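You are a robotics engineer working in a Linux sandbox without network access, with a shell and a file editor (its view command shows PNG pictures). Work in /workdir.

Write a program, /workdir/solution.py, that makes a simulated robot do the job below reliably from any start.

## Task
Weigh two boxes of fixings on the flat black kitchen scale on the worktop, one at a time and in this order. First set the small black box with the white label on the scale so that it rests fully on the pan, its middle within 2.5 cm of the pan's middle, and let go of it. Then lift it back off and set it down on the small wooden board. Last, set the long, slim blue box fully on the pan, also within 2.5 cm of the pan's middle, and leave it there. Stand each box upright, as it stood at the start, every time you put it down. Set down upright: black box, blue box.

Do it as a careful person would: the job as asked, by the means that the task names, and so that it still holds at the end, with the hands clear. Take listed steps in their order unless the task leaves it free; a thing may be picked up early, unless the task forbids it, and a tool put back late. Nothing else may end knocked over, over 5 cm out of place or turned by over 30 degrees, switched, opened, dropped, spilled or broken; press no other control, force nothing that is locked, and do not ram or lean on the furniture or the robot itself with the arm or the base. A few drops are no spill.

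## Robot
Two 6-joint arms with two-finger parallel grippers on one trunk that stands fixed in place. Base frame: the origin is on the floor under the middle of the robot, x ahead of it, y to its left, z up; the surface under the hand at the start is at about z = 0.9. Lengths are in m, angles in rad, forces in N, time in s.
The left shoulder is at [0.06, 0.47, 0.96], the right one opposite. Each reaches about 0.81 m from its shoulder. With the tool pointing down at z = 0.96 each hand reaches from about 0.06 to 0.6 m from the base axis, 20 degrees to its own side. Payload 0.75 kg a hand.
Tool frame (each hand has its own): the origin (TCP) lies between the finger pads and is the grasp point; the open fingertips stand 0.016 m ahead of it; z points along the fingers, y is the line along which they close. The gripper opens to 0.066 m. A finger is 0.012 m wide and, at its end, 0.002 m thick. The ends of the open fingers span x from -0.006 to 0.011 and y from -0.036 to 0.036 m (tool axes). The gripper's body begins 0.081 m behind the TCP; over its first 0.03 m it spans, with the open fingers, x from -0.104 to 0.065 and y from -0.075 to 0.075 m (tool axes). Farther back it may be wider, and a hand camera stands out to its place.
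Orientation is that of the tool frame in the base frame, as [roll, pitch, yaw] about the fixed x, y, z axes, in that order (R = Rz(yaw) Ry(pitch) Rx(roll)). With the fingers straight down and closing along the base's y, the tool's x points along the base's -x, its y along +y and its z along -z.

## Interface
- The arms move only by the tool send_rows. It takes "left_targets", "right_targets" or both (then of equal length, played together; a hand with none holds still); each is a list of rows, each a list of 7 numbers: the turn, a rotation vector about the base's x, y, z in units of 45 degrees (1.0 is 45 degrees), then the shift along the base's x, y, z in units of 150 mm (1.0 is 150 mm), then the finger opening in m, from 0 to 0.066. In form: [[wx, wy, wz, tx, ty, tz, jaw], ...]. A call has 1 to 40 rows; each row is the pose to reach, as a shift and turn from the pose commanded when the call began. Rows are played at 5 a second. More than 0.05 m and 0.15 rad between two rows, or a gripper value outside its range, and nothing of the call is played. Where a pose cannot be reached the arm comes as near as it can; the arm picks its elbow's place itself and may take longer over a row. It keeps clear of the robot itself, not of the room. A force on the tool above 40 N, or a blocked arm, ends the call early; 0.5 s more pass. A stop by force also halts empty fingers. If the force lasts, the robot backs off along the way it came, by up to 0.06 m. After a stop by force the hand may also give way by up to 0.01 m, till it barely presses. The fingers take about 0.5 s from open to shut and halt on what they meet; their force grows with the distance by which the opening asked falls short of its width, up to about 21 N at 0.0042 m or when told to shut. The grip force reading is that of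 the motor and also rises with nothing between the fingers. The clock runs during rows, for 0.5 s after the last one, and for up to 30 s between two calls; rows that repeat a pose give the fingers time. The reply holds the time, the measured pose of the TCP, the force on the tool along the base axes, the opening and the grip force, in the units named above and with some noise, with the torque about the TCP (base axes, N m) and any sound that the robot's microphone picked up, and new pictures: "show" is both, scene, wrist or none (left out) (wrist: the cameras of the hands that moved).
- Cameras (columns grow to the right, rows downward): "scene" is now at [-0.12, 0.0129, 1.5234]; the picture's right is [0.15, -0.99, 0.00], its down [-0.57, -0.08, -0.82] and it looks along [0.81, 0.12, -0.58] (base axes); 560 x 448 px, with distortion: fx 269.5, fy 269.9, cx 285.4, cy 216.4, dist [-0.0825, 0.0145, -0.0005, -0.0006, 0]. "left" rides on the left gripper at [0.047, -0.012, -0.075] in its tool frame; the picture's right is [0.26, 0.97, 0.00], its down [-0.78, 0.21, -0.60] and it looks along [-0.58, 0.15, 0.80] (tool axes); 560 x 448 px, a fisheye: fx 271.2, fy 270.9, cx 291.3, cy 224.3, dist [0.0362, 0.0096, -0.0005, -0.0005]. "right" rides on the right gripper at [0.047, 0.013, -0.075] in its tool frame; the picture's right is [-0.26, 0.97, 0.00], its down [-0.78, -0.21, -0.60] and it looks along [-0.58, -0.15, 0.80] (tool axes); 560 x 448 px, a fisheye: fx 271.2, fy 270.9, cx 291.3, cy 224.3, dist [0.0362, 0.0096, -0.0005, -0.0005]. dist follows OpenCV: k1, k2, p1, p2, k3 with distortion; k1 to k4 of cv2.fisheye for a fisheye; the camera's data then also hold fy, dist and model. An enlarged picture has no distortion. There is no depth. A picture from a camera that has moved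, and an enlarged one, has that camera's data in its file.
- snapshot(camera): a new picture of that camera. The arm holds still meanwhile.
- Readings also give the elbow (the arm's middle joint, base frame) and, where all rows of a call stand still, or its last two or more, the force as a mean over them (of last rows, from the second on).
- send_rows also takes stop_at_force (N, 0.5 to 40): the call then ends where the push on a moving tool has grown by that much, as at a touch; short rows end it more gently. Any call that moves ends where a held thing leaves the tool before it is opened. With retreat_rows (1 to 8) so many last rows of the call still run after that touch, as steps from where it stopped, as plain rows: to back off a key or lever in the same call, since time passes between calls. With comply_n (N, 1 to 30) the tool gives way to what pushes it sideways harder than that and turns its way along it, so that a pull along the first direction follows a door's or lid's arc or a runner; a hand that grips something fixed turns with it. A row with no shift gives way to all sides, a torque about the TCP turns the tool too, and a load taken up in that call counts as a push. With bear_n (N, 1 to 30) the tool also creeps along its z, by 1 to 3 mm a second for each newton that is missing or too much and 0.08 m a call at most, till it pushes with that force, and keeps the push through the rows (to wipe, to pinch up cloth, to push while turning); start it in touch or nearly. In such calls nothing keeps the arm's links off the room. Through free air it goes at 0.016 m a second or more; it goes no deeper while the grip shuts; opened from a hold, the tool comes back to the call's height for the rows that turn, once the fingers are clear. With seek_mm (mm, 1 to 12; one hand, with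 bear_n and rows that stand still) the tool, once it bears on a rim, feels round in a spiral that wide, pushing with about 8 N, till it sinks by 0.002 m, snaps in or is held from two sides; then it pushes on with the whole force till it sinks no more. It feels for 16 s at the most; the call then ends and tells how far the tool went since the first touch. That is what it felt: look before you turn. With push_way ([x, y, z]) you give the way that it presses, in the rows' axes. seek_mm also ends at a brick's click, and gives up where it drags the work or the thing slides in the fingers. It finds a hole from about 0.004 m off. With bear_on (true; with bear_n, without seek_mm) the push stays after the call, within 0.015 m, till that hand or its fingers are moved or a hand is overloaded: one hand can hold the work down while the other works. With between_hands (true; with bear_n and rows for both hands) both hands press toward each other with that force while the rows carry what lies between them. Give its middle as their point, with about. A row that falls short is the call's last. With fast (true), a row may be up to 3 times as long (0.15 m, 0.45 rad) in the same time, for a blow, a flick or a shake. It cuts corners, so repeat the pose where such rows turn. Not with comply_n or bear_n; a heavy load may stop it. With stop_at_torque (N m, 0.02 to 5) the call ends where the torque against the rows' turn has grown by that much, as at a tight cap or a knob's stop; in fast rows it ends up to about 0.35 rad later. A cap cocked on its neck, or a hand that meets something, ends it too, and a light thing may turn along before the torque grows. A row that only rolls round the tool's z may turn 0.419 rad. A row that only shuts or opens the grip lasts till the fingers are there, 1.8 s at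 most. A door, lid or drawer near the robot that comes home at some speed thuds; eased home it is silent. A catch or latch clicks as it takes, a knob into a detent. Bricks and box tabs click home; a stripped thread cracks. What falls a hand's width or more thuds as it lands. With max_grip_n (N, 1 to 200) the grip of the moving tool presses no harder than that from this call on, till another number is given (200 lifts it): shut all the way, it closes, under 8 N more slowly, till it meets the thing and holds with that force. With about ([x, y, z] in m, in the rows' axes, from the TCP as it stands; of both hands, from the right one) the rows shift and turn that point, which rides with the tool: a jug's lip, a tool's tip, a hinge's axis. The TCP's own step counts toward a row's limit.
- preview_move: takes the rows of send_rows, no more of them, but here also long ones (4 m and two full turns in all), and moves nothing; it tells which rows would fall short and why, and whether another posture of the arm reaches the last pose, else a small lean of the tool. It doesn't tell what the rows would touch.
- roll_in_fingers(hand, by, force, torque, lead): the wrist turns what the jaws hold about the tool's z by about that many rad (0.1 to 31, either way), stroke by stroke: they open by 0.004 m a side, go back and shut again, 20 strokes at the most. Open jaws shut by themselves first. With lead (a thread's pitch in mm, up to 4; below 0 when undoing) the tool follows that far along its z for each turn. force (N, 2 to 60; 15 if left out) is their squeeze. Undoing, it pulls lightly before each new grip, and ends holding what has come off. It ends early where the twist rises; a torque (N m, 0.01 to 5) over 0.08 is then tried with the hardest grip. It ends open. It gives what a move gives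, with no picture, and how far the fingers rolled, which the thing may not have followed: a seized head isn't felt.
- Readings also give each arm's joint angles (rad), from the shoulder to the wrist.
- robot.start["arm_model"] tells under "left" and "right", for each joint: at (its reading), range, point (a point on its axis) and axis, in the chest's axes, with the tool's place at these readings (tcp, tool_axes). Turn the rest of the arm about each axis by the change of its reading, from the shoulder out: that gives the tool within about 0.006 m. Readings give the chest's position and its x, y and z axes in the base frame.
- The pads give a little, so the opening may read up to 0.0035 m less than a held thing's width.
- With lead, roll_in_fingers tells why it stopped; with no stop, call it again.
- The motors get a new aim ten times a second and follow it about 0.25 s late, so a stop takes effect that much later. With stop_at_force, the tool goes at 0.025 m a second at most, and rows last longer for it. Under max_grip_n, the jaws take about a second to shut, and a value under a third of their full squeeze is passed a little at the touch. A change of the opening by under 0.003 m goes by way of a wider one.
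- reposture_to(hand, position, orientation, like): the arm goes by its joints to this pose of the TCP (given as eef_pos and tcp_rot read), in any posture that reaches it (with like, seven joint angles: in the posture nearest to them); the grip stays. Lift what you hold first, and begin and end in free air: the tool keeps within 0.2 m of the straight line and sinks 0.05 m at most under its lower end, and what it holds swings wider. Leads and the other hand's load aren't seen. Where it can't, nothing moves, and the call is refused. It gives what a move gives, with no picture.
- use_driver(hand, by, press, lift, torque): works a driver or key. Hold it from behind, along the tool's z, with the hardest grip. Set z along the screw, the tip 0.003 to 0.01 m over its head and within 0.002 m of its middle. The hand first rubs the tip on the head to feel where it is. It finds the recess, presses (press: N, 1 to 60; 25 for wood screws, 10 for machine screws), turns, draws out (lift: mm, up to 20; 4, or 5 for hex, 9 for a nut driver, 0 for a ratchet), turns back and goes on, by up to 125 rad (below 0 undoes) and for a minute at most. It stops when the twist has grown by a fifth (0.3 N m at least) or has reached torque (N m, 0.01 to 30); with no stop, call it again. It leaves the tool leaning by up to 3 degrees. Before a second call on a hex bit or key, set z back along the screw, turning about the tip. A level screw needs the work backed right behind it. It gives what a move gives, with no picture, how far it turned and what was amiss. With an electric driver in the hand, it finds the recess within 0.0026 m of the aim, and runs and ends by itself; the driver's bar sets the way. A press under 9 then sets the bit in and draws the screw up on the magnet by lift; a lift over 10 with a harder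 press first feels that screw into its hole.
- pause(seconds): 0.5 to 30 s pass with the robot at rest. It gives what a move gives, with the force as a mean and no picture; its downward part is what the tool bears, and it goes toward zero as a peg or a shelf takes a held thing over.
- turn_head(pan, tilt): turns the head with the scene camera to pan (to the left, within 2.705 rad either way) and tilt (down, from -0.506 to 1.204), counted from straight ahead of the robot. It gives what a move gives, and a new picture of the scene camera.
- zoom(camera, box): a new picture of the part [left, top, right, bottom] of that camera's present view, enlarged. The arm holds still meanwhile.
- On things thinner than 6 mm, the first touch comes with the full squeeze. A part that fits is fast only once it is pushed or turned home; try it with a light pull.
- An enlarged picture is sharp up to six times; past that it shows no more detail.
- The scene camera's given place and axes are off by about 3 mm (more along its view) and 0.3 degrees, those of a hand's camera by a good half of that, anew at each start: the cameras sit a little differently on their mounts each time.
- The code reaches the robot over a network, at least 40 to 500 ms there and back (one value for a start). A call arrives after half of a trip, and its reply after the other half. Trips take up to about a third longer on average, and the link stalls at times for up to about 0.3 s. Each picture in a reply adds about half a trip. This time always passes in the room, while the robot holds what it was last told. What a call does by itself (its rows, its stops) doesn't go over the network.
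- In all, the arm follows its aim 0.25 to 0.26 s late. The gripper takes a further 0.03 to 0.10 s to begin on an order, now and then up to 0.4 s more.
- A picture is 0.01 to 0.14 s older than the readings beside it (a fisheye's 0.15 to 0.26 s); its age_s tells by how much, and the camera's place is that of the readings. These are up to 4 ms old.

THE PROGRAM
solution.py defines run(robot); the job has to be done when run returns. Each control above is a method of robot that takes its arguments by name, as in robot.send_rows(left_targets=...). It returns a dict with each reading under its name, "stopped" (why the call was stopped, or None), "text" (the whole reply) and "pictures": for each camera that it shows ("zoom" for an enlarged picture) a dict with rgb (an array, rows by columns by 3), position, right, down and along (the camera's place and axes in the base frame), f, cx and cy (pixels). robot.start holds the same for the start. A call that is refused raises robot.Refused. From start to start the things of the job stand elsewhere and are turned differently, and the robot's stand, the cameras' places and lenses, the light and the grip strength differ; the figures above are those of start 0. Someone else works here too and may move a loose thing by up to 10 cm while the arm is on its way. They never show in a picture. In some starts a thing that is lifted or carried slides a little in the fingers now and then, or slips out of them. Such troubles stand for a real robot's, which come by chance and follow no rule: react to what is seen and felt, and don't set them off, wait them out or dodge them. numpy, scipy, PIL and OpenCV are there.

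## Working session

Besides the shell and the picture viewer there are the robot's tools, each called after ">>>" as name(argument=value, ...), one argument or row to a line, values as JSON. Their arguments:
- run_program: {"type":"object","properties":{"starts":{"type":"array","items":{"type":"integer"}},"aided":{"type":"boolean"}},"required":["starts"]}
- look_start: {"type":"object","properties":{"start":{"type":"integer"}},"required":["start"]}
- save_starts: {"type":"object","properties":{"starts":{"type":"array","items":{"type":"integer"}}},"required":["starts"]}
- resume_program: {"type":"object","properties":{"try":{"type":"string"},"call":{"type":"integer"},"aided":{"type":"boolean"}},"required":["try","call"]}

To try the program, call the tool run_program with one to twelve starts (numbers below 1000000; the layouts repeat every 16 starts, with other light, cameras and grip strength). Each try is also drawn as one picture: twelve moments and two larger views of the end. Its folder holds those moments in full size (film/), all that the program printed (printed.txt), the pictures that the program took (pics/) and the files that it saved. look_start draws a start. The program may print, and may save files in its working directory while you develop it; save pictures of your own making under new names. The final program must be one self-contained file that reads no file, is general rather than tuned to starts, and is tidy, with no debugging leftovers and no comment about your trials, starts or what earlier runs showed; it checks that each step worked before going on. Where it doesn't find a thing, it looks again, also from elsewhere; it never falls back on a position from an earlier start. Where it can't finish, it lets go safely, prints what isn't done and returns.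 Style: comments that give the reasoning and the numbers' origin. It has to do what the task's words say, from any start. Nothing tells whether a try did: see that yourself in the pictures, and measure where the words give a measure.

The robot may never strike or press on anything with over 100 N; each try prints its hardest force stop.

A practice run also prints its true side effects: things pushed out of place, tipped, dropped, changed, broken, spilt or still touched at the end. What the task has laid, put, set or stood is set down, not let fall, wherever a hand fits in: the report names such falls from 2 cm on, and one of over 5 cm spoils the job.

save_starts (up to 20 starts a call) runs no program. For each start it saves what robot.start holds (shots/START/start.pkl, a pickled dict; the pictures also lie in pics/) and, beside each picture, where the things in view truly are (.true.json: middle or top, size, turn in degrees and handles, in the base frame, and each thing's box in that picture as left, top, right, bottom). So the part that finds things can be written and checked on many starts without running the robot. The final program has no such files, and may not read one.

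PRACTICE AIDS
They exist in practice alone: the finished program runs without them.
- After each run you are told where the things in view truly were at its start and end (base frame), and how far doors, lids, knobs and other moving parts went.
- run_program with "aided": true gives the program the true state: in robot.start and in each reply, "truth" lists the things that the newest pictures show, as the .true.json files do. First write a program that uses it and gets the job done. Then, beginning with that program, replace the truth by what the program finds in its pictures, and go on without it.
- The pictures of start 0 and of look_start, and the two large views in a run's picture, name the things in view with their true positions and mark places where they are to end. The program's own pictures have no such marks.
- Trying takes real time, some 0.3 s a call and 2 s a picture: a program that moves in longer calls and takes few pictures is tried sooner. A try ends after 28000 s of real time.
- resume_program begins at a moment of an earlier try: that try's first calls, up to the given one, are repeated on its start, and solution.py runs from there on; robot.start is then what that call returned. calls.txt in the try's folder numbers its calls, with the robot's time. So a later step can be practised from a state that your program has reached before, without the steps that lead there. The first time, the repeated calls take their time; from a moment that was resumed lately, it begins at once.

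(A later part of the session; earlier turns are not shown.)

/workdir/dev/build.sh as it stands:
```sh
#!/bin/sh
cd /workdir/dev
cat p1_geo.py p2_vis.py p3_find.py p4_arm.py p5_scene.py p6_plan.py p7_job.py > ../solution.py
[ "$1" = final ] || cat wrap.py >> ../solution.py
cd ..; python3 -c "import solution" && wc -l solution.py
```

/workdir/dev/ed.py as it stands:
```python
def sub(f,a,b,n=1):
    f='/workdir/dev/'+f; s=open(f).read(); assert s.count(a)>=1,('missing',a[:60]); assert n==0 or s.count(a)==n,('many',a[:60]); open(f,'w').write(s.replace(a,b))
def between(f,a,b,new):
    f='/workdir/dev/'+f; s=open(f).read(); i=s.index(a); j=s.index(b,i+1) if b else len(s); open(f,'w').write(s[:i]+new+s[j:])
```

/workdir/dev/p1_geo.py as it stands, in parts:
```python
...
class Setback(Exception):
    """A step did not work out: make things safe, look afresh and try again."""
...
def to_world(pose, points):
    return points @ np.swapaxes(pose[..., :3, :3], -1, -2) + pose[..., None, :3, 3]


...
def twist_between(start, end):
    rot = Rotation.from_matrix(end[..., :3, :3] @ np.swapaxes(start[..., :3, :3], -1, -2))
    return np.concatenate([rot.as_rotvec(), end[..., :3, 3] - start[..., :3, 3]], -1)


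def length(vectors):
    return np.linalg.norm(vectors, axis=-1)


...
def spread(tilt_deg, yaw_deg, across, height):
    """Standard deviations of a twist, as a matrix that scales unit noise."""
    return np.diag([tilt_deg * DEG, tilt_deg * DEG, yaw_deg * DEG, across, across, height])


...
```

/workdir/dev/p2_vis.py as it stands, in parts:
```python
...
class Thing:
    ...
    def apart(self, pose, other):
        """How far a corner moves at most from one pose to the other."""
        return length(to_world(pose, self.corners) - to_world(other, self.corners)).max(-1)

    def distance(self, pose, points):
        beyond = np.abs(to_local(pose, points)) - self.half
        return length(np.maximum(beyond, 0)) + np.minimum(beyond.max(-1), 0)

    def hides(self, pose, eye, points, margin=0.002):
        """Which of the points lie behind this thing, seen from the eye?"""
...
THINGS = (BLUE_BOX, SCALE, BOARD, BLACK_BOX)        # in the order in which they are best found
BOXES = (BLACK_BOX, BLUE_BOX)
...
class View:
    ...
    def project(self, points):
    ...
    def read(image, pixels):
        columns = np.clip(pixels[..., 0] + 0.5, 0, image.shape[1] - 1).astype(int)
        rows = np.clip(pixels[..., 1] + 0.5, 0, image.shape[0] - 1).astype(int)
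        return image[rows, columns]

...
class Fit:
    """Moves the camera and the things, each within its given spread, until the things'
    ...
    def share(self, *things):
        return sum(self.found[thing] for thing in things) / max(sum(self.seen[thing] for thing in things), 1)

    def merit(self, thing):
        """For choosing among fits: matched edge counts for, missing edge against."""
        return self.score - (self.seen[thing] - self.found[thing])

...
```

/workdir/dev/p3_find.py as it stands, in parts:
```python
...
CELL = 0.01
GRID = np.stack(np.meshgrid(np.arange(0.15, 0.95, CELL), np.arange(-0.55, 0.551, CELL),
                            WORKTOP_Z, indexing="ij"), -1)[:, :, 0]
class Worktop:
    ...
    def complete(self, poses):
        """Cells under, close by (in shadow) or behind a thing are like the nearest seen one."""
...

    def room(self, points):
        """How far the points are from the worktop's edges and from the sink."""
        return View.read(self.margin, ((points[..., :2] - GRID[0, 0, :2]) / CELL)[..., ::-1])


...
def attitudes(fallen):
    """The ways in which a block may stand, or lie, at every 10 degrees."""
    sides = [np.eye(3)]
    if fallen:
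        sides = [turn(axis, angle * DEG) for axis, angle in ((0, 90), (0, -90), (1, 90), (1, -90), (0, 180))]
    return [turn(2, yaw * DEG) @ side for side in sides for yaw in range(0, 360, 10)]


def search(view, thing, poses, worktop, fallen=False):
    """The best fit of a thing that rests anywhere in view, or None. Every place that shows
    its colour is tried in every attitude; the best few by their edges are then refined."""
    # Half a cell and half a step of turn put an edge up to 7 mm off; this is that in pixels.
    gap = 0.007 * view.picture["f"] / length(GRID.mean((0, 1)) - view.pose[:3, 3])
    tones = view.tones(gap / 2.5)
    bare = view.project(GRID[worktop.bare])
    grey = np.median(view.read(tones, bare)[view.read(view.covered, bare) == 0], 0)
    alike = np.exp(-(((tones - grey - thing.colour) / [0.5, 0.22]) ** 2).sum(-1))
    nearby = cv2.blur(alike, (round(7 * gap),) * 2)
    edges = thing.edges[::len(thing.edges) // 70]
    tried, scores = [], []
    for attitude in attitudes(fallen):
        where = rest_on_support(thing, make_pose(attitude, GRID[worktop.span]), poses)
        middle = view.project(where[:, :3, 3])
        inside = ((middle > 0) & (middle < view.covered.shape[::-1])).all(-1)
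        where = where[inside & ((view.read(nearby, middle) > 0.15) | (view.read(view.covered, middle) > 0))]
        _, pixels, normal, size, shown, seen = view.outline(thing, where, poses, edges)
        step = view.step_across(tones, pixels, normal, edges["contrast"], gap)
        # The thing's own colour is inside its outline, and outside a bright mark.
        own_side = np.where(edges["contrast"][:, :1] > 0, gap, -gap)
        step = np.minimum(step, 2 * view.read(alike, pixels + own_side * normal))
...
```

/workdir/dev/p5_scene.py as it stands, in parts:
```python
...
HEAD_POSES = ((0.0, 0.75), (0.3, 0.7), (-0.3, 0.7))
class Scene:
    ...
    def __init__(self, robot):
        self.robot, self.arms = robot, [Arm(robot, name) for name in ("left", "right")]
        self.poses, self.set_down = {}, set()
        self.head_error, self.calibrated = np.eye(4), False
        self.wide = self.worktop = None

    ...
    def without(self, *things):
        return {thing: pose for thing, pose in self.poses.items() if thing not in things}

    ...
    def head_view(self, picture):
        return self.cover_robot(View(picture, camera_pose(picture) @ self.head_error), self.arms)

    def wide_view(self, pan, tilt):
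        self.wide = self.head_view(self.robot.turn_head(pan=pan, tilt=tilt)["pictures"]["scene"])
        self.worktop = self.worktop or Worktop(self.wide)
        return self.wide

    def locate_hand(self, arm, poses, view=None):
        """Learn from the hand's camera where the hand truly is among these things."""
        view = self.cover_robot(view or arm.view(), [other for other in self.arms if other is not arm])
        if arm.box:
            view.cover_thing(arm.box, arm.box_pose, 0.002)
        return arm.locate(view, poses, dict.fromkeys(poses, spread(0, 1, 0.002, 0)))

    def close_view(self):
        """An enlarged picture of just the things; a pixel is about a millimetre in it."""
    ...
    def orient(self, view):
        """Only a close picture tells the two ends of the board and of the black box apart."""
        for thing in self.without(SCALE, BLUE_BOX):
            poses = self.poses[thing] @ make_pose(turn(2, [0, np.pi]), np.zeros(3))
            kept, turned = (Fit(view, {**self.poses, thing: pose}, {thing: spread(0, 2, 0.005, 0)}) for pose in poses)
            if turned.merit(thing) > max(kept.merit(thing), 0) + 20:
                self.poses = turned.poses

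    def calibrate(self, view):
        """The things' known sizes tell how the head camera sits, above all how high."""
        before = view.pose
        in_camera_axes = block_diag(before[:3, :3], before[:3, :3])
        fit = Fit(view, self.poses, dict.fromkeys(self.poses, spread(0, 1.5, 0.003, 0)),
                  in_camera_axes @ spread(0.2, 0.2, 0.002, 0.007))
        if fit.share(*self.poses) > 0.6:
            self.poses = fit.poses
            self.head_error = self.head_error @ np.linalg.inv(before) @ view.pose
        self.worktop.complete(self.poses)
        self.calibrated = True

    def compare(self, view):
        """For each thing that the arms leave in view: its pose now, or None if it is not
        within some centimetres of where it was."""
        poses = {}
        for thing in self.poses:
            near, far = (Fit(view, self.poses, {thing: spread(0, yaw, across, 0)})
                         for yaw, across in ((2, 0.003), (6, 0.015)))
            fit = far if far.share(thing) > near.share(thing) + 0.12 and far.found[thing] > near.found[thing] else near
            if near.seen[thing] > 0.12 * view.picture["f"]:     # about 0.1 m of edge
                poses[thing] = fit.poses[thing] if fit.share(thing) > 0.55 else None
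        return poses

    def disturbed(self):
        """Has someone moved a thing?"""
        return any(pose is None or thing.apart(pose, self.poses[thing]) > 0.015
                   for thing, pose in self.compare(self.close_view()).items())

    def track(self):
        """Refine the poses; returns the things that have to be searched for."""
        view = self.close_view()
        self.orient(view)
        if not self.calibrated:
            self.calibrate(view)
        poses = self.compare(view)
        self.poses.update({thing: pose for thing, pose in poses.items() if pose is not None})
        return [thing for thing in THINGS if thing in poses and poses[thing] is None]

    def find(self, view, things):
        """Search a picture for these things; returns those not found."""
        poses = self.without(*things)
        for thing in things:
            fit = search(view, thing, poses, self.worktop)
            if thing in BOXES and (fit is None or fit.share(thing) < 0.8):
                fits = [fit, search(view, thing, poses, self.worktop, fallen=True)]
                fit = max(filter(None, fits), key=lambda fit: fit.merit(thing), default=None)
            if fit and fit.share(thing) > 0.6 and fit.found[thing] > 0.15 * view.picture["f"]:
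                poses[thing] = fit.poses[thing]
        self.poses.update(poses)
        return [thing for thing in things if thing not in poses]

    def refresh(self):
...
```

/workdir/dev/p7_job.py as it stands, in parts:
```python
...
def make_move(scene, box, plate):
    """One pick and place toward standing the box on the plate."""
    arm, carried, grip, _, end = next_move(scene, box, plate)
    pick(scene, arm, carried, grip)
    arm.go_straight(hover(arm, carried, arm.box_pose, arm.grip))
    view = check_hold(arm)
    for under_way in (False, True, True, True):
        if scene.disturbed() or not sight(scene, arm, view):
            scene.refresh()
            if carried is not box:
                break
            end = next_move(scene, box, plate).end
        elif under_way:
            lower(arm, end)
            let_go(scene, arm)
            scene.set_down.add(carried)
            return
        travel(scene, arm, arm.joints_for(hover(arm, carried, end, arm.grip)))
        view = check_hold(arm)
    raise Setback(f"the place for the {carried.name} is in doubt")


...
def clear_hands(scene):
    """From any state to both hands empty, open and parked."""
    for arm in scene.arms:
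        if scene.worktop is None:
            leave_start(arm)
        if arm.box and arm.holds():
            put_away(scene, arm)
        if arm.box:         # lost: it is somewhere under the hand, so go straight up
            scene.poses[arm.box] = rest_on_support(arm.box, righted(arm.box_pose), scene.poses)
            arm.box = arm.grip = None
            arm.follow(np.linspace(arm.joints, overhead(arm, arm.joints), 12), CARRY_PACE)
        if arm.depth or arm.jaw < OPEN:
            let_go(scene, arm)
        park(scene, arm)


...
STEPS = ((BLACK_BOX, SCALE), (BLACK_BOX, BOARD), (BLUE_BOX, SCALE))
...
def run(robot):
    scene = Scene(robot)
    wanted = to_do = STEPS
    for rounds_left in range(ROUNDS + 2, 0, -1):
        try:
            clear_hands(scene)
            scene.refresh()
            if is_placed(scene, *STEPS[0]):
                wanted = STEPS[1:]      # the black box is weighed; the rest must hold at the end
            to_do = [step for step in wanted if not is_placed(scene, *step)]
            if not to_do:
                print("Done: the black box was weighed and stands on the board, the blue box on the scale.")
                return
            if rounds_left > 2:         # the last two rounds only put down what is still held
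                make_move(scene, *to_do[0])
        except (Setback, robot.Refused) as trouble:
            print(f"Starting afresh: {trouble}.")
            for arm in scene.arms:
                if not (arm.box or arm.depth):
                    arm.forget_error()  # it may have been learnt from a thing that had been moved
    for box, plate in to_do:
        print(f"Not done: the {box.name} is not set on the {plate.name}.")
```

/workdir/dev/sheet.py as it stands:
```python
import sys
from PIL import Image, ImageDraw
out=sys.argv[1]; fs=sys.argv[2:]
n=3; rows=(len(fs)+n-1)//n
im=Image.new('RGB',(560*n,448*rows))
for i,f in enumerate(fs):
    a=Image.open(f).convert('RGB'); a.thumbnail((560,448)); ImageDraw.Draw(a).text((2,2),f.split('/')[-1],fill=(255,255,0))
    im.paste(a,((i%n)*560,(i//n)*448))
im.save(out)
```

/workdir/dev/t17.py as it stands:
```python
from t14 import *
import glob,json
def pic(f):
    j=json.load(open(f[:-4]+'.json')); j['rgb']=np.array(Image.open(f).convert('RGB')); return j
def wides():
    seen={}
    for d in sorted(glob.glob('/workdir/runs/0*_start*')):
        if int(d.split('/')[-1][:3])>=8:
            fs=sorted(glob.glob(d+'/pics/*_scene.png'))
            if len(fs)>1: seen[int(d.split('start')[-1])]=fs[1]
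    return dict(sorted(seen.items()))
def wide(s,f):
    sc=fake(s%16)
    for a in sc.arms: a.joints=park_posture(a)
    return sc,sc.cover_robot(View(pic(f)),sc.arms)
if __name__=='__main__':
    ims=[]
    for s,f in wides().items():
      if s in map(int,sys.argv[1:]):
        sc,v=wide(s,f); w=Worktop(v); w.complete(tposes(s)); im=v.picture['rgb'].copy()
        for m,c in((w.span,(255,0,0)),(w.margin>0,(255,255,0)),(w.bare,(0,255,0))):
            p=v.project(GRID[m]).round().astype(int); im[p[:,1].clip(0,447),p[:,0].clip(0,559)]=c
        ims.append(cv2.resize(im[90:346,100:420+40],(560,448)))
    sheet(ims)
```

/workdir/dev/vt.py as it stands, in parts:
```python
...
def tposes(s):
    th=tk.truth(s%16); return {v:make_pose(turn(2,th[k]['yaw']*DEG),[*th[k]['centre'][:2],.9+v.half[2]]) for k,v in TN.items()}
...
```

View /tmp/s.png

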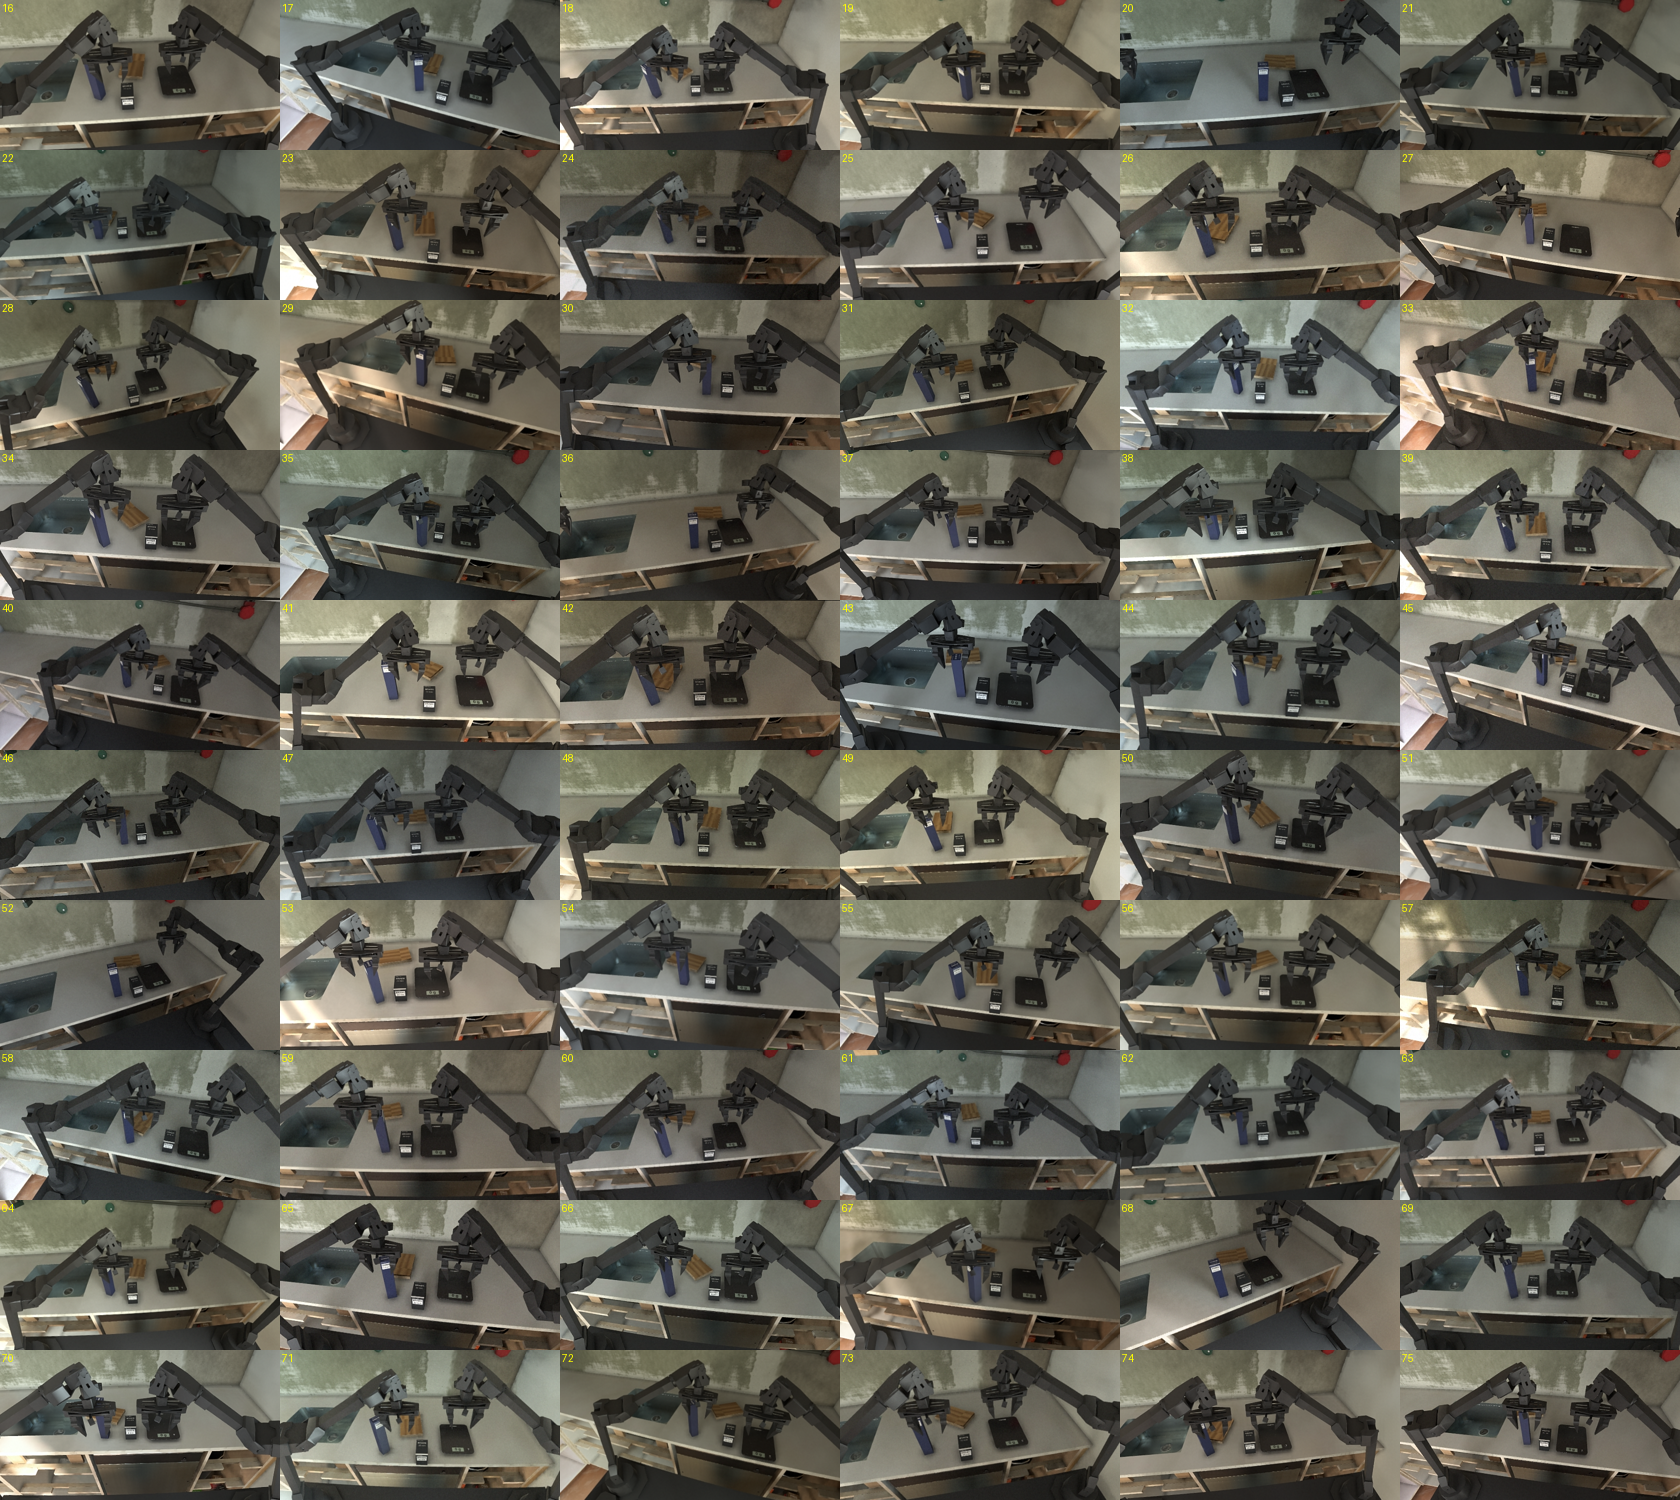

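```bash
cd /workdir/dev; python3 - <<'E'
from ed import *
between('p3_find.py','GRID = np.stack','    def room(','''GRID = np.stack(np.meshgrid(np.arange(0.22, 0.9, CELL), np.arange(-0.55, 0.551, CELL),
                            WORKTOP_Z, indexing="ij"), -1)[:, :, 0]


def worktop_tone(view, tones):
    """The colour of the bare worktop: that of most cells in front of the robot."""
    pixels = view.project(GRID[(GRID[..., 0] > 0.4) & (np.abs(GRID[..., 1]) < 0.4)])
    return np.median(view.read(tones, pixels)[view.read(view.covered, pixels) == 0], 0)


class Worktop:
    """Which cells of GRID are surely worktop: those of an even grey that join the ground under
    the things, and are no nearer to the robot than the things are. Sunlight may brighten
    them a lot, whereas the sink is darker or bluer, and has a sharp rim."""

    def __init__(self, view, poses):
        self.eye = view.pose[:3, 3]
        pixels, tones = view.project(GRID), view.tones(1)
        light, blue = np.moveaxis(view.read(tones, pixels) - worktop_tone(view, tones), -1, 0)
        rough = length(view.read(cv2.morphologyEx(tones, cv2.MORPH_GRADIENT, np.ones((3, 3))), pixels))
        hidden = view.read(view.covered, pixels) > 0
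        plain = (light > -0.45) & (np.abs(blue + 0.05) < 0.13) & (rough < 0.05) & ~hidden
        beside = np.min([thing.distance(pose, GRID) for thing, pose in poses.items()], 0)
        labels, _ = ndimage.label(ndimage.binary_opening(plain, np.ones((3, 3))) | (beside < 0.035))
        bare = np.isin(labels, labels[beside < 0.01])
        # Cells in a thing's shadow or behind it are like the nearest one that is seen.
        for thing, pose in poses.items():
            hidden |= (beside < 0.06) | thing.hides(pose, self.eye, GRID, 0.025)
        nearest = ndimage.distance_transform_edt(hidden & ~bare, return_distances=False, return_indices=True)
        whole = ndimage.binary_fill_holes(bare[tuple(nearest)])         # the sink reaches beyond GRID
        front = min(to_world(pose, thing.corners)[:, 0].min() for thing, pose in poses.items())
        whole &= GRID[..., 0] > front - 0.02
        self.margin = CELL * ndimage.distance_transform_edt(np.pad(whole, 1))[1:-1, 1:-1]

''')
sub('p3_find.py',', (1, -90), (0, 180))]',', (1, -90))]')
sub('p3_find.py','def search(view, thing, poses, worktop, fallen=False):','def search(view, thing, poses, fallen=False):')
between('p3_find.py','    bare = view.project(GRID[worktop.bare])','    nearby =','''    alike = np.exp(-(((tones - worktop_tone(view, tones) - thing.colour) / [0.6, 0.22]) ** 2).sum(-1))
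''')
sub('p3_find.py','GRID[worktop.span]','GRID.reshape(-1, 3)')
sub('p5_scene.py','        self.worktop = self.worktop or Worktop(self.wide)\n','')
sub('p5_scene.py','''        self.head_error, self.calibrated = np.eye(4), False
''','''        self.head_error = np.eye(4)
''')
sub('p5_scene.py','''        self.worktop.complete(self.poses)
        self.calibrated = True
''','')
between('p5_scene.py','    def compare(self, view):',None,'''    def compare(self, view):
        """The refined poses of the things that are still in their places, or hidden by an arm."""
        poses = dict(self.poses)
        for thing, pose in self.poses.items():
            near, far = (Fit(view, self.poses, {thing: spread(0, yaw, across, 0)})
                         for yaw, across in ((2, 0.003), (6, 0.015)))
            fit = far if far.share(thing) > near.share(thing) + 0.12 and far.found[thing] > near.found[thing] else near
            if near.seen[thing] > 0.12 * view.picture["f"]:     # about 0.1 m of edge
                poses[thing] = fit.poses[thing]
                if fit.share(thing) < 0.55 or thing.apart(pose, poses[thing]) > 0.012:
                    del poses[thing]
        return poses

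    def disturbed(self):
        """Has someone moved a thing?"""
        return len(self.compare(self.close_view())) < len(self.poses)

    def track(self):
        """Refine the poses; returns the things that have to be searched for."""
        view = self.close_view()
        self.orient(view)
        if self.worktop is None:
            self.calibrate(view)
        poses = self.compare(view)
        self.poses.update(poses)
        return [thing for thing in THINGS if thing in self.poses and thing not in poses]

    def find(self, view, things):
        """Search a picture for these things; returns those not found."""
        poses = self.without(*things)
        for thing in things:
            fit = search(view, thing, poses)
            if thing in BOXES and (fit is None or fit.share(thing) < 0.8):
                fits = [fit, search(view, thing, poses, fallen=True)]
                fit = max(filter(None, fits), key=lambda fit: fit.merit(thing), default=None)
            if fit and fit.share(thing) > 0.6 and fit.found[thing] > 0.17 * view.picture["f"]:
                poses[thing] = fit.poses[thing]
        self.poses.update(poses)
        return [thing for thing in things if thing not in poses]

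    def refresh(self, from_scratch=False):
        """Bring all poses up to date. What is missing is looked for with the head turned
        several ways, then with the cameras of the hands."""
        if from_scratch and self.worktop:
            view = self.wide_view(*HEAD_POSES[0])
            for thing in THINGS:
                self.find(view, [thing])
        missing = self.track() if self.worktop else THINGS
        for viewpoint in (*HEAD_POSES, *self.arms):
            if missing:
                view = (self.wide_view(*viewpoint) if viewpoint in HEAD_POSES
                        else self.locate_hand(viewpoint, self.without(*missing)).view)
                missing = self.find(view, missing) or self.track()
        if missing:
            raise Setback("the " + " and the ".join(thing.name for thing in missing) + " cannot be found")
        self.worktop = self.worktop or Worktop(self.head_view(self.wide.picture), self.poses)


''')
sub('p7_job.py','        if scene.worktop is None:\n','        if scene.wide is None:\n')
sub('p7_job.py','''    wanted = to_do = STEPS
''','''    wanted = to_do = STEPS
    troubled = False
''')
sub('p7_job.py','''            scene.refresh()
            if is_placed''','''            scene.refresh(from_scratch=troubled)
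            troubled = False
            if is_placed''')
sub('p7_job.py','''{trouble}.")
''','''{trouble}.")
            troubled = True
''')
between('t17.py',"if __name__",None,'''if __name__=='__main__':
    ims=[]
    for s,f in wides().items():
      if s in map(int,sys.argv[1:]):
        sc,v=wide(s,f); w=Worktop(v,tposes(s)); im=v.picture['rgb'].copy()
        for m,c in((w.margin>0,(255,255,0)),(w.margin>.05,(0,255,0))):
            p=v.project(GRID[m]).round().astype(int); im[p[:,1].clip(0,447),p[:,0].clip(0,559)]=c
        im=im[130:330,80:500].copy(); cv2.putText(im,str(s),(2,12),0,.5,(255,0,0)); ims.append(im)
    ims+=[0*ims[0]]*(-len(ims)%4)
    Image.fromarray(np.vstack([np.hstack(ims[i:i+4]) for i in range(0,len(ims),4)])).save('/workdir/pics/s.png')
''')
E
cat > ev.py <<'E'
"""event summary of runs: python3 ev.py 009"""
import sys,re,glob,numpy as np
for d in sorted(glob.glob(f'/workdir/runs/{sys.argv[1]}_start*'),key=lambda d:int(d.split('start')[-1])):
    out=[]; last={}; held=None; lo={}
    for l in open(d+'/trace.txt'):
        n=l.split()[0][1:]
        if m:=re.search(r'TRUTH (\w+).* \((.*)\) (\S+) (\S+)',l):
            p=np.array(eval(m[2]))
            if m[1] in last and not held and np.linalg.norm(p-last[m[1]])>.008 or m[1] in('scale','board') and m[1] in last and np.linalg.norm(p-last[m[1]])>.004: out.append(f'{n}:MOVED {m[1]} {((p-last[m[1]])*1e3).round()}')
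            last[m[1]]=p
        if ' pick ' in l: held=True
        if ' lower ' in l: held=False
        if m:=re.search(r'fit check_hold (\w+) (\S+)/(\d+) strain (\S+) +(\[.*\])',l):
            if float(m[4])>1.6 or float(m[2])<.7: out.append(f'{n}:hold {m[1]} {m[2]}/{m[3]} '+re.sub(' +',' ',m[5]))
        if m:=re.search(r'fit (locate|compare)',l):
            for a,b,c in re.findall(r'(\w{4}) (\d\.\d\d)/(\d+)',l):
                if int(c)>150: k=m[1][0]+a; lo[k]=min(lo.get(k,(1,0)),(float(b),n))
        if 'SETBACK' in l or 'STOPPED' in l or 'SOUND' in l: out.append(n+':'+l.split('] ')[1].strip()[:75])
    print(d.split('start')[-1],' | '.join(out),' '.join(f'{k}={v[0]}@{v[1]}' for k,v in lo.items() if v[0]<.62))
E
python3 ev.py 009; python3 t17.py 0 1 2 3 4 5 6 7 8 9 10 11 12 13
```

```text
Traceback (most recent call last):
  File "/workdir/dev/ev.py", line 17, in <module>
    if int(c)>150: k=m[1][0]+a; lo[k]=min(lo.get(k,(1,0)),(float(b),n))
                                      ~~~^^^^^^^^^^^^^^^^^^^^^^^^^^^^^^
TypeError: '<' not supported between instances of 'str' and 'int'
```

View /workdir/pics/s.png

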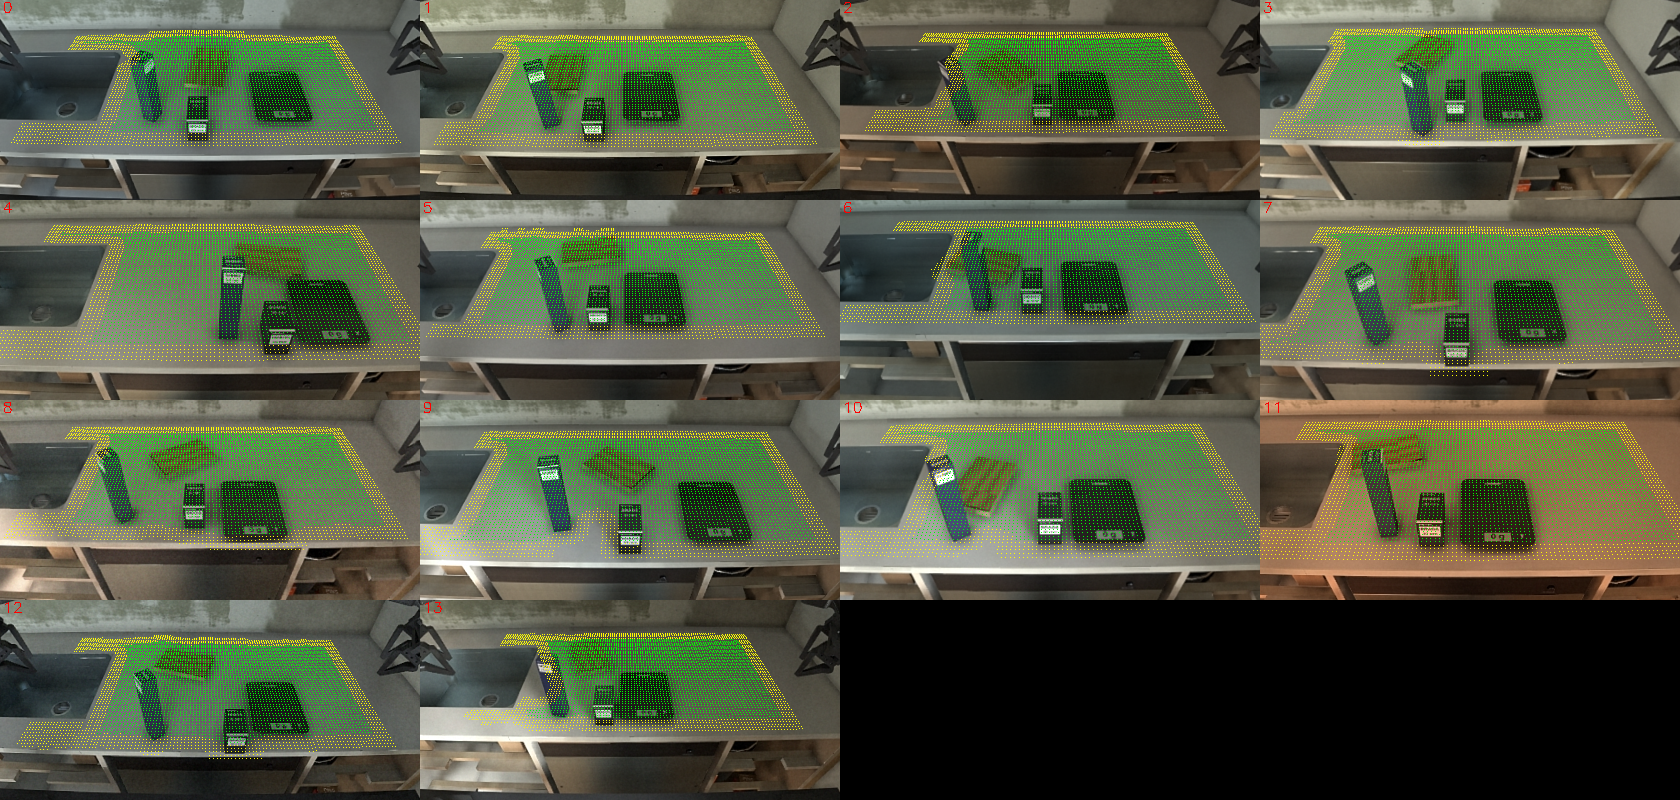

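```bash
cd /workdir/dev; sed -i 's/lo.get(k,(1,0))/lo.get(k,(1,""))/' ev.py; python3 ev.py 009 | cut -c1-420; python3 - <<'E'
from ed import *
sub('p3_find.py','(np.abs(blue + 0.05) < 0.13)','(blue < 0.1 + 0.3 * np.maximum(light, 0))')
sub('p3_find.py','> front - 0.02','> front - CELL')
E
cat > t18.py <<'E'
from t17 import *
np.set_printoptions(precision=0)
for s,f in wides().items():
    if len(sys.argv)>1 and str(s) not in sys.argv: continue
    sc,v=wide(s,f); T=tposes(s); P={}; out=[]; t0=time.time()
    for t in THINGS:
        fit=search(v,t,P); P[t]=fit.poses[t]; out.append(f"{t.name[:4]} {(twist_between(T[t],P[t])*U)[2:5]} {fit.share(t):.2f}")
    print(s,' | '.join(out),f'{time.time()-t0:.0f}s')
E
python3 t18.py; ./build.sh
```

```text
0 80:SETBACK something has been moved | 107:MOVED board [ 46. -21.   0.] | 108:hold blue 0.47/675 [ 5.9 -2.8 -0.2 2.5 5.9 -5.5] | 112:hold blue 0.48/668 [-1.9 0.9 -0. -0.9 -2.1 -1.1] cblue=0.55@139 cboar=0.02@109 cblac=0.17@110
2  lboar=0.47@97
3 51:SETBACK something has been moved lboar=0.58@137
4 52:MOVED black [51. 27.  0.] | 53:SETBACK something has been moved | 81:hold blac 0.66/1077 [ 0. 0. 0.1 -0.1 0.1 0. ] | 113:hold blac 0.68/591 [-0.1 -0.7 0.3 0.2 0. -0.1] cblac=0.04@56
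6 14:MOVED black [ 44. -25.   0.] | 16:SETBACK the right hand does not see the things where they were cblac=0.07@19 lboar=0.6@13 lblac=0.18@16
7 103:hold blue 0.43/672 [ 1.2 -1.2 0.2 -1.4 -1.5 -2.9] | 107:hold blue 0.47/647 [16.9 -7.4 -0.1 6.1 14.2 -1.1] | 115:MOVED blue [-33. -49. -92.] cblue=0.0@121
8 107:hold blac 0.37/600 [-0.3 -1.3 0.4 -0.7 0.2 7.8] | 110:hold blac 0.33/576 [-0.1 -0.4 -0. -0.4 -0. 0.5] 
9 16:MOVED black [ 12. -59.   0.] | 17:MOVED black [ 2. -9.  0.] | 17:SETBACK something has been moved | 30:SETBACK the right hand does not see the things where they were | 43:SETBACK the right hand does not see the things where they were | 56:SETBACK the right hand does not see the things where they were | 69:SETBACK the right hand does not see the things where they were | 82:SETBACK the right hand does not see the 
10 10:SETBACK the blue box cannot be found | 16:SETBACK the blue box cannot be found | 22:SETBACK the blue box cannot be found | 28:SETBACK the blue box cannot be found | 34:SETBACK the blue box cannot be found | 40:SETBACK the blue box cannot be found | 46:SETBACK the blue box cannot be found | 52:SETBACK the blue box cannot be found | 58:SETBACK the blue box cannot be found | 64:SETBACK the blue box cannot be found
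11  
12 16:MOVED black [44. -1.  0.] | 17:MOVED black [11.  0.  0.] | 17:SETBACK something has been moved | 43:hold blac 0.66/819 [ 0.3 -0.3 0.2 0.4 0. -0.2] | 76:hold blac 0.69/600 [ 0.9 -0.8 0.9 -0.6 0.5 -0.2] cblac=0.27@20 lboar=0.45@106
13 11:SETBACK the blue box cannot be found | 16:SETBACK the blue box cannot be found | 21:SETBACK the blue box cannot be found | 26:SETBACK the blue box cannot be found | 31:SETBACK the blue box cannot be found | 36:SETBACK the blue box cannot be found | 41:SETBACK the blue box cannot be found | 46:SETBACK the blue box cannot be found | 51:SETBACK the blue box cannot be found | 56:SETBACK the blue box cannot be found
0 blue [-0.  3.  2.] 0.97 | scal [-0.  0.  1.] 1.00 | boar [0. 4. 1.] 0.99 | blac [-0.  1.  1.] 0.93 8s
1 blue [-1.  4.  5.] 1.00 | scal [-0.  5.  4.] 1.00 | boar [-0.  4.  5.] 0.99 | blac [0. 4. 4.] 0.98 6s
2 blue [-1.  5.  3.] 0.87 | scal [-0.  2.  1.] 1.00 | boar [0. 8. 3.] 0.78 | blac [-0.  4.  2.] 0.92 9s
3 blue [177.   2.   3.] 0.94 | scal [0. 2. 5.] 1.00 | boar [-1.  0.  6.] 0.81 | blac [0. 2. 4.] 0.88 8s
4 blue [179.   2.   0.] 0.99 | scal [-0.  2.  0.] 0.88 | boar [0. 6. 1.] 0.96 | blac [-0.  2.  0.] 0.94 10s
5 blue [-1. -0.  1.] 0.95 | scal [-0. -2. -0.] 0.98 | boar [-0.  1.  2.] 0.99 | blac [-0. -1.  1.] 0.98 7s
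6 blue [-175.   -8.    1.] 0.87 | scal [ 0. -8.  5.] 1.00 | boar [179. -10.   4.] 0.86 | blac [ 1. -7.  3.] 0.93 11s
7 blue [-1.  4.  6.] 0.99 | scal [-0.  0.  8.] 0.99 | boar [-0.  4.  7.] 0.99 | blac [-0.  3.  7.] 0.94 7s
8 blue [178.   3.  -0.] 0.90 | scal [-0.  3.  1.] 0.88 | boar [-0.  4.  2.] 0.84 | blac [0. 3. 0.] 0.94 9s
9 blue [ 1. -3.  4.] 1.00 | scal [ 0. -6.  5.] 0.99 | boar [-0. -4.  3.] 0.97 | blac [-0. -3.  4.] 0.97 6s
10 blue [-1.  2. -5.] 0.99 | scal [-0.  5. -4.] 1.00 | boar [ 0.  3. -3.] 0.82 | blac [ 0.  4. -3.] 0.92 7s
11 blue [-178.    5.   -0.] 1.00 | scal [-0.  4. -1.] 0.88 | boar [-1.  9. -0.] 0.99 | blac [ 0.  5. -1.] 0.98 8s
12 blue [-1.  3.  3.] 0.90 | scal [-0. -1.  6.] 1.00 | boar [-1.  0.  3.] 0.93 | blac [-0.  1.  4.] 0.98 8s
13 blue [ 4. -1. -1.] 0.96 | scal [-0. -1. -2.] 0.98 | boar [ 0. -2. -3.] 0.99 | blac [  90.   58. -154.] 0.92 7s
1489 solution.py
```

```bash
cd /workdir/runs; f(){ awk -v a=$2 -v b=$3 '{n=substr($1,2)+0} n>=a&&n<=b' $1/trace.txt | grep -vE "$4" | cut -c1-170; }; f 009_start7 100 116 'compare|route'; echo; f 009_start8 104 118 'compare|route|locate|sight'; echo; f 009_start0 104 122 'compare|route|locate|sight'; python3 ../dev/sheet.py /tmp/s.png 009_start7/o_103_check_hold.jpg 009_start7/o_107_check_hold.jpg 009_start8/o_107_check_hold.jpg 009_start0/o_108_check_hold.jpg 009_start0/o_080_compare.jpg 009_start3/o_051_compare.jpg
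```

```text
[101 190s]       TRUTH blue box (0.343, 0.21, 1.01) 135.0 0
[101 190s] pick width 0.0447 box (346.4,217.1,1010.0) yaw 135.2 tilt 0.2
[102 193s]       TRUTH blue box (0.339, 0.194, 1.011) 136.0 1
[103 193s]    fit check_hold blue 0.43/672 strain 1.3  [ 1.2 -1.2  0.2 -1.4 -1.5 -2.9]
[103 193s] check_hold width 0.0447 box (342.6,203.6,1038.0) yaw 135.0 tilt 2.0
[104 193s]       TRUTH blue box (0.339, 0.194, 1.012) 136.0 1
[104 193s]    fit locate scal 0.00/0 boar 0.77/121 blac 1.00/176 strain 0.9 [ 0.  -0.   0.   0.1  0.5  0. ]
[104 193s] sight True held (342.8,204.1,1038.0) yaw 135.1 tilt 1.9
[105 202s]       TRUTH blue box (0.39, 0.163, 1.011) 159.0 2
[106 210s]       TRUTH blue box (0.46, -0.155, 1.029) 156.0 19
[107 210s]    fit check_hold blue 0.47/647 strain 6.2  [16.9 -7.4 -0.1  6.1 14.2 -1.1]
[107 210s] check_hold width 0.0447 box (457.5,-158.5,1064.8) yaw 155.4 tilt 18.6
[108 210s]    fit locate scal 0.00/0 boar 0.00/0 blac 1.00/18 strain 0.4 [ 0.   0.   0.1 -0.4  0.1  0. ]
[108 210s] sight True held (457.0,-158.3,1064.9) yaw 155.5 tilt 18.6
[109 217s]       TRUTH blue box (0.459, -0.157, 1.03) 155.0 14
[110 219s]       TRUTH blue box (0.459, -0.156, 1.03) 155.0 13
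[113 223s]       TRUTH blue box (0.458, -0.155, 1.03) 155.0 13
[114 225s] lower box (450.3,-167.3,1062.7) yaw 154.9 tilt 0.8 wanted (448.7,-167.2,1028.0) yaw 155.1 tilt 0.0
[115 227s]       TRUTH blue box (0.425, -0.204, 0.938) 153.0 90

[105 199s]       TRUTH black box (0.448, -0.128, 0.961) -90.0 0
[105 199s] pick width 0.0546 box (449.4,-128.1,960.5) yaw -89.8 tilt 0.5
[106 202s]       TRUTH black box (0.447, -0.127, 0.962) -90.0 0
[107 202s]    fit check_hold blac 0.37/600 strain 2.2  [-0.3 -1.3  0.4 -0.7  0.2  7.8]
[107 202s] check_hold width 0.0546 box (449.3,-127.5,982.6) yaw -90.0 tilt 0.5
[109 207s]       TRUTH black box (0.447, 0.019, 0.959) -90.0 1
[110 207s]    fit check_hold blac 0.33/576 strain 0.3  [-0.1 -0.4 -0.  -0.4 -0.   0.5]
[110 207s] check_hold width 0.0546 box (449.1,19.2,980.5) yaw -90.6 tilt 0.5
[112 210s]       TRUTH black box (0.448, 0.021, 0.943) -90.0 0
[113 212s]       TRUTH black box (0.449, 0.022, 0.943) -90.0 1
[114 214s]       TRUTH black box (0.449, 0.022, 0.943) -91.0 0
[116 216s]       TRUTH black box (0.449, 0.022, 0.942) -91.0 0
[116 216s] lower box (451.6,19.6,963.9) yaw -90.8 tilt 0.8 wanted (450.0,20.0,942.5) yaw -90.6 tilt 0.0

[104 192s]       TRUTH blue box (0.398, 0.147, 1.033) 154.0 1
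[105 192s]    fit check_hold blue 0.95/695 strain 0.6  [ 0.8 -0.1 -0.1  0.2  0.9  1.1]
[105 192s] check_hold width 0.0447 box (400.7,149.4,1033.6) yaw 154.2 tilt 1.3
[107 201s]       TRUTH black box (0.664, -0.029, 0.96) -60.0 0
[107 201s]       TRUTH board (0.661, -0.031, 0.909) 1.0 0
[107 201s]       TRUTH blue box (0.503, -0.224, 1.033) 155.0 9
[108 201s]    fit check_hold blue 0.47/675 strain 2.6  [ 5.9 -2.8 -0.2  2.5  5.9 -5.5]
[108 201s] check_hold width 0.0447 box (501.9,-228.1,1070.3) yaw 154.7 tilt 8.5
[110 201s]       TRUTH blue box (0.503, -0.224, 1.032) 155.0 9
[110 201s] refresh None scal (479.2,-230.2,909.0) yaw -90.1 tilt 0.0; boar (663.1,-29.5,909.0) yaw 0.8 tilt 0.0; blac (665.9,-28.4,960.5) yaw -60.3 tilt 0.0
[110 201s] plan 1.10 right blue lean 61 az 65->65 [ 501.9 -228.1]->[ 497.2 -230.2]
[111 207s]       TRUTH blue box (0.493, -0.237, 1.029) 155.0 1
[112 207s]    fit check_hold blue 0.48/668 strain 0.7  [-1.9  0.9 -0.  -0.9 -2.1 -1.1]
[112 207s] check_hold width 0.0447 box (493.7,-234.5,1065.8) yaw 155.3 tilt 1.3
[114 210s]       TRUTH blue box (0.496, -0.233, 1.029) 154.0 3
[115 211s]       TRUTH blue box (0.495, -0.236, 1.028) 154.0 2
[117 214s]       TRUTH blue box (0.495, -0.235, 1.028) 154.0 2
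[119 217s]       TRUTH blue box (0.495, -0.235, 1.028) 154.0 1
[120 218s]       TRUTH blue box (0.495, -0.235, 1.028) 154.0 2
[121 219s]       TRUTH blue box (0.495, -0.235, 1.028) 155.0 1
[122 221s]       TRUTH blue box (0.496, -0.235, 1.028) 155.0 1
```

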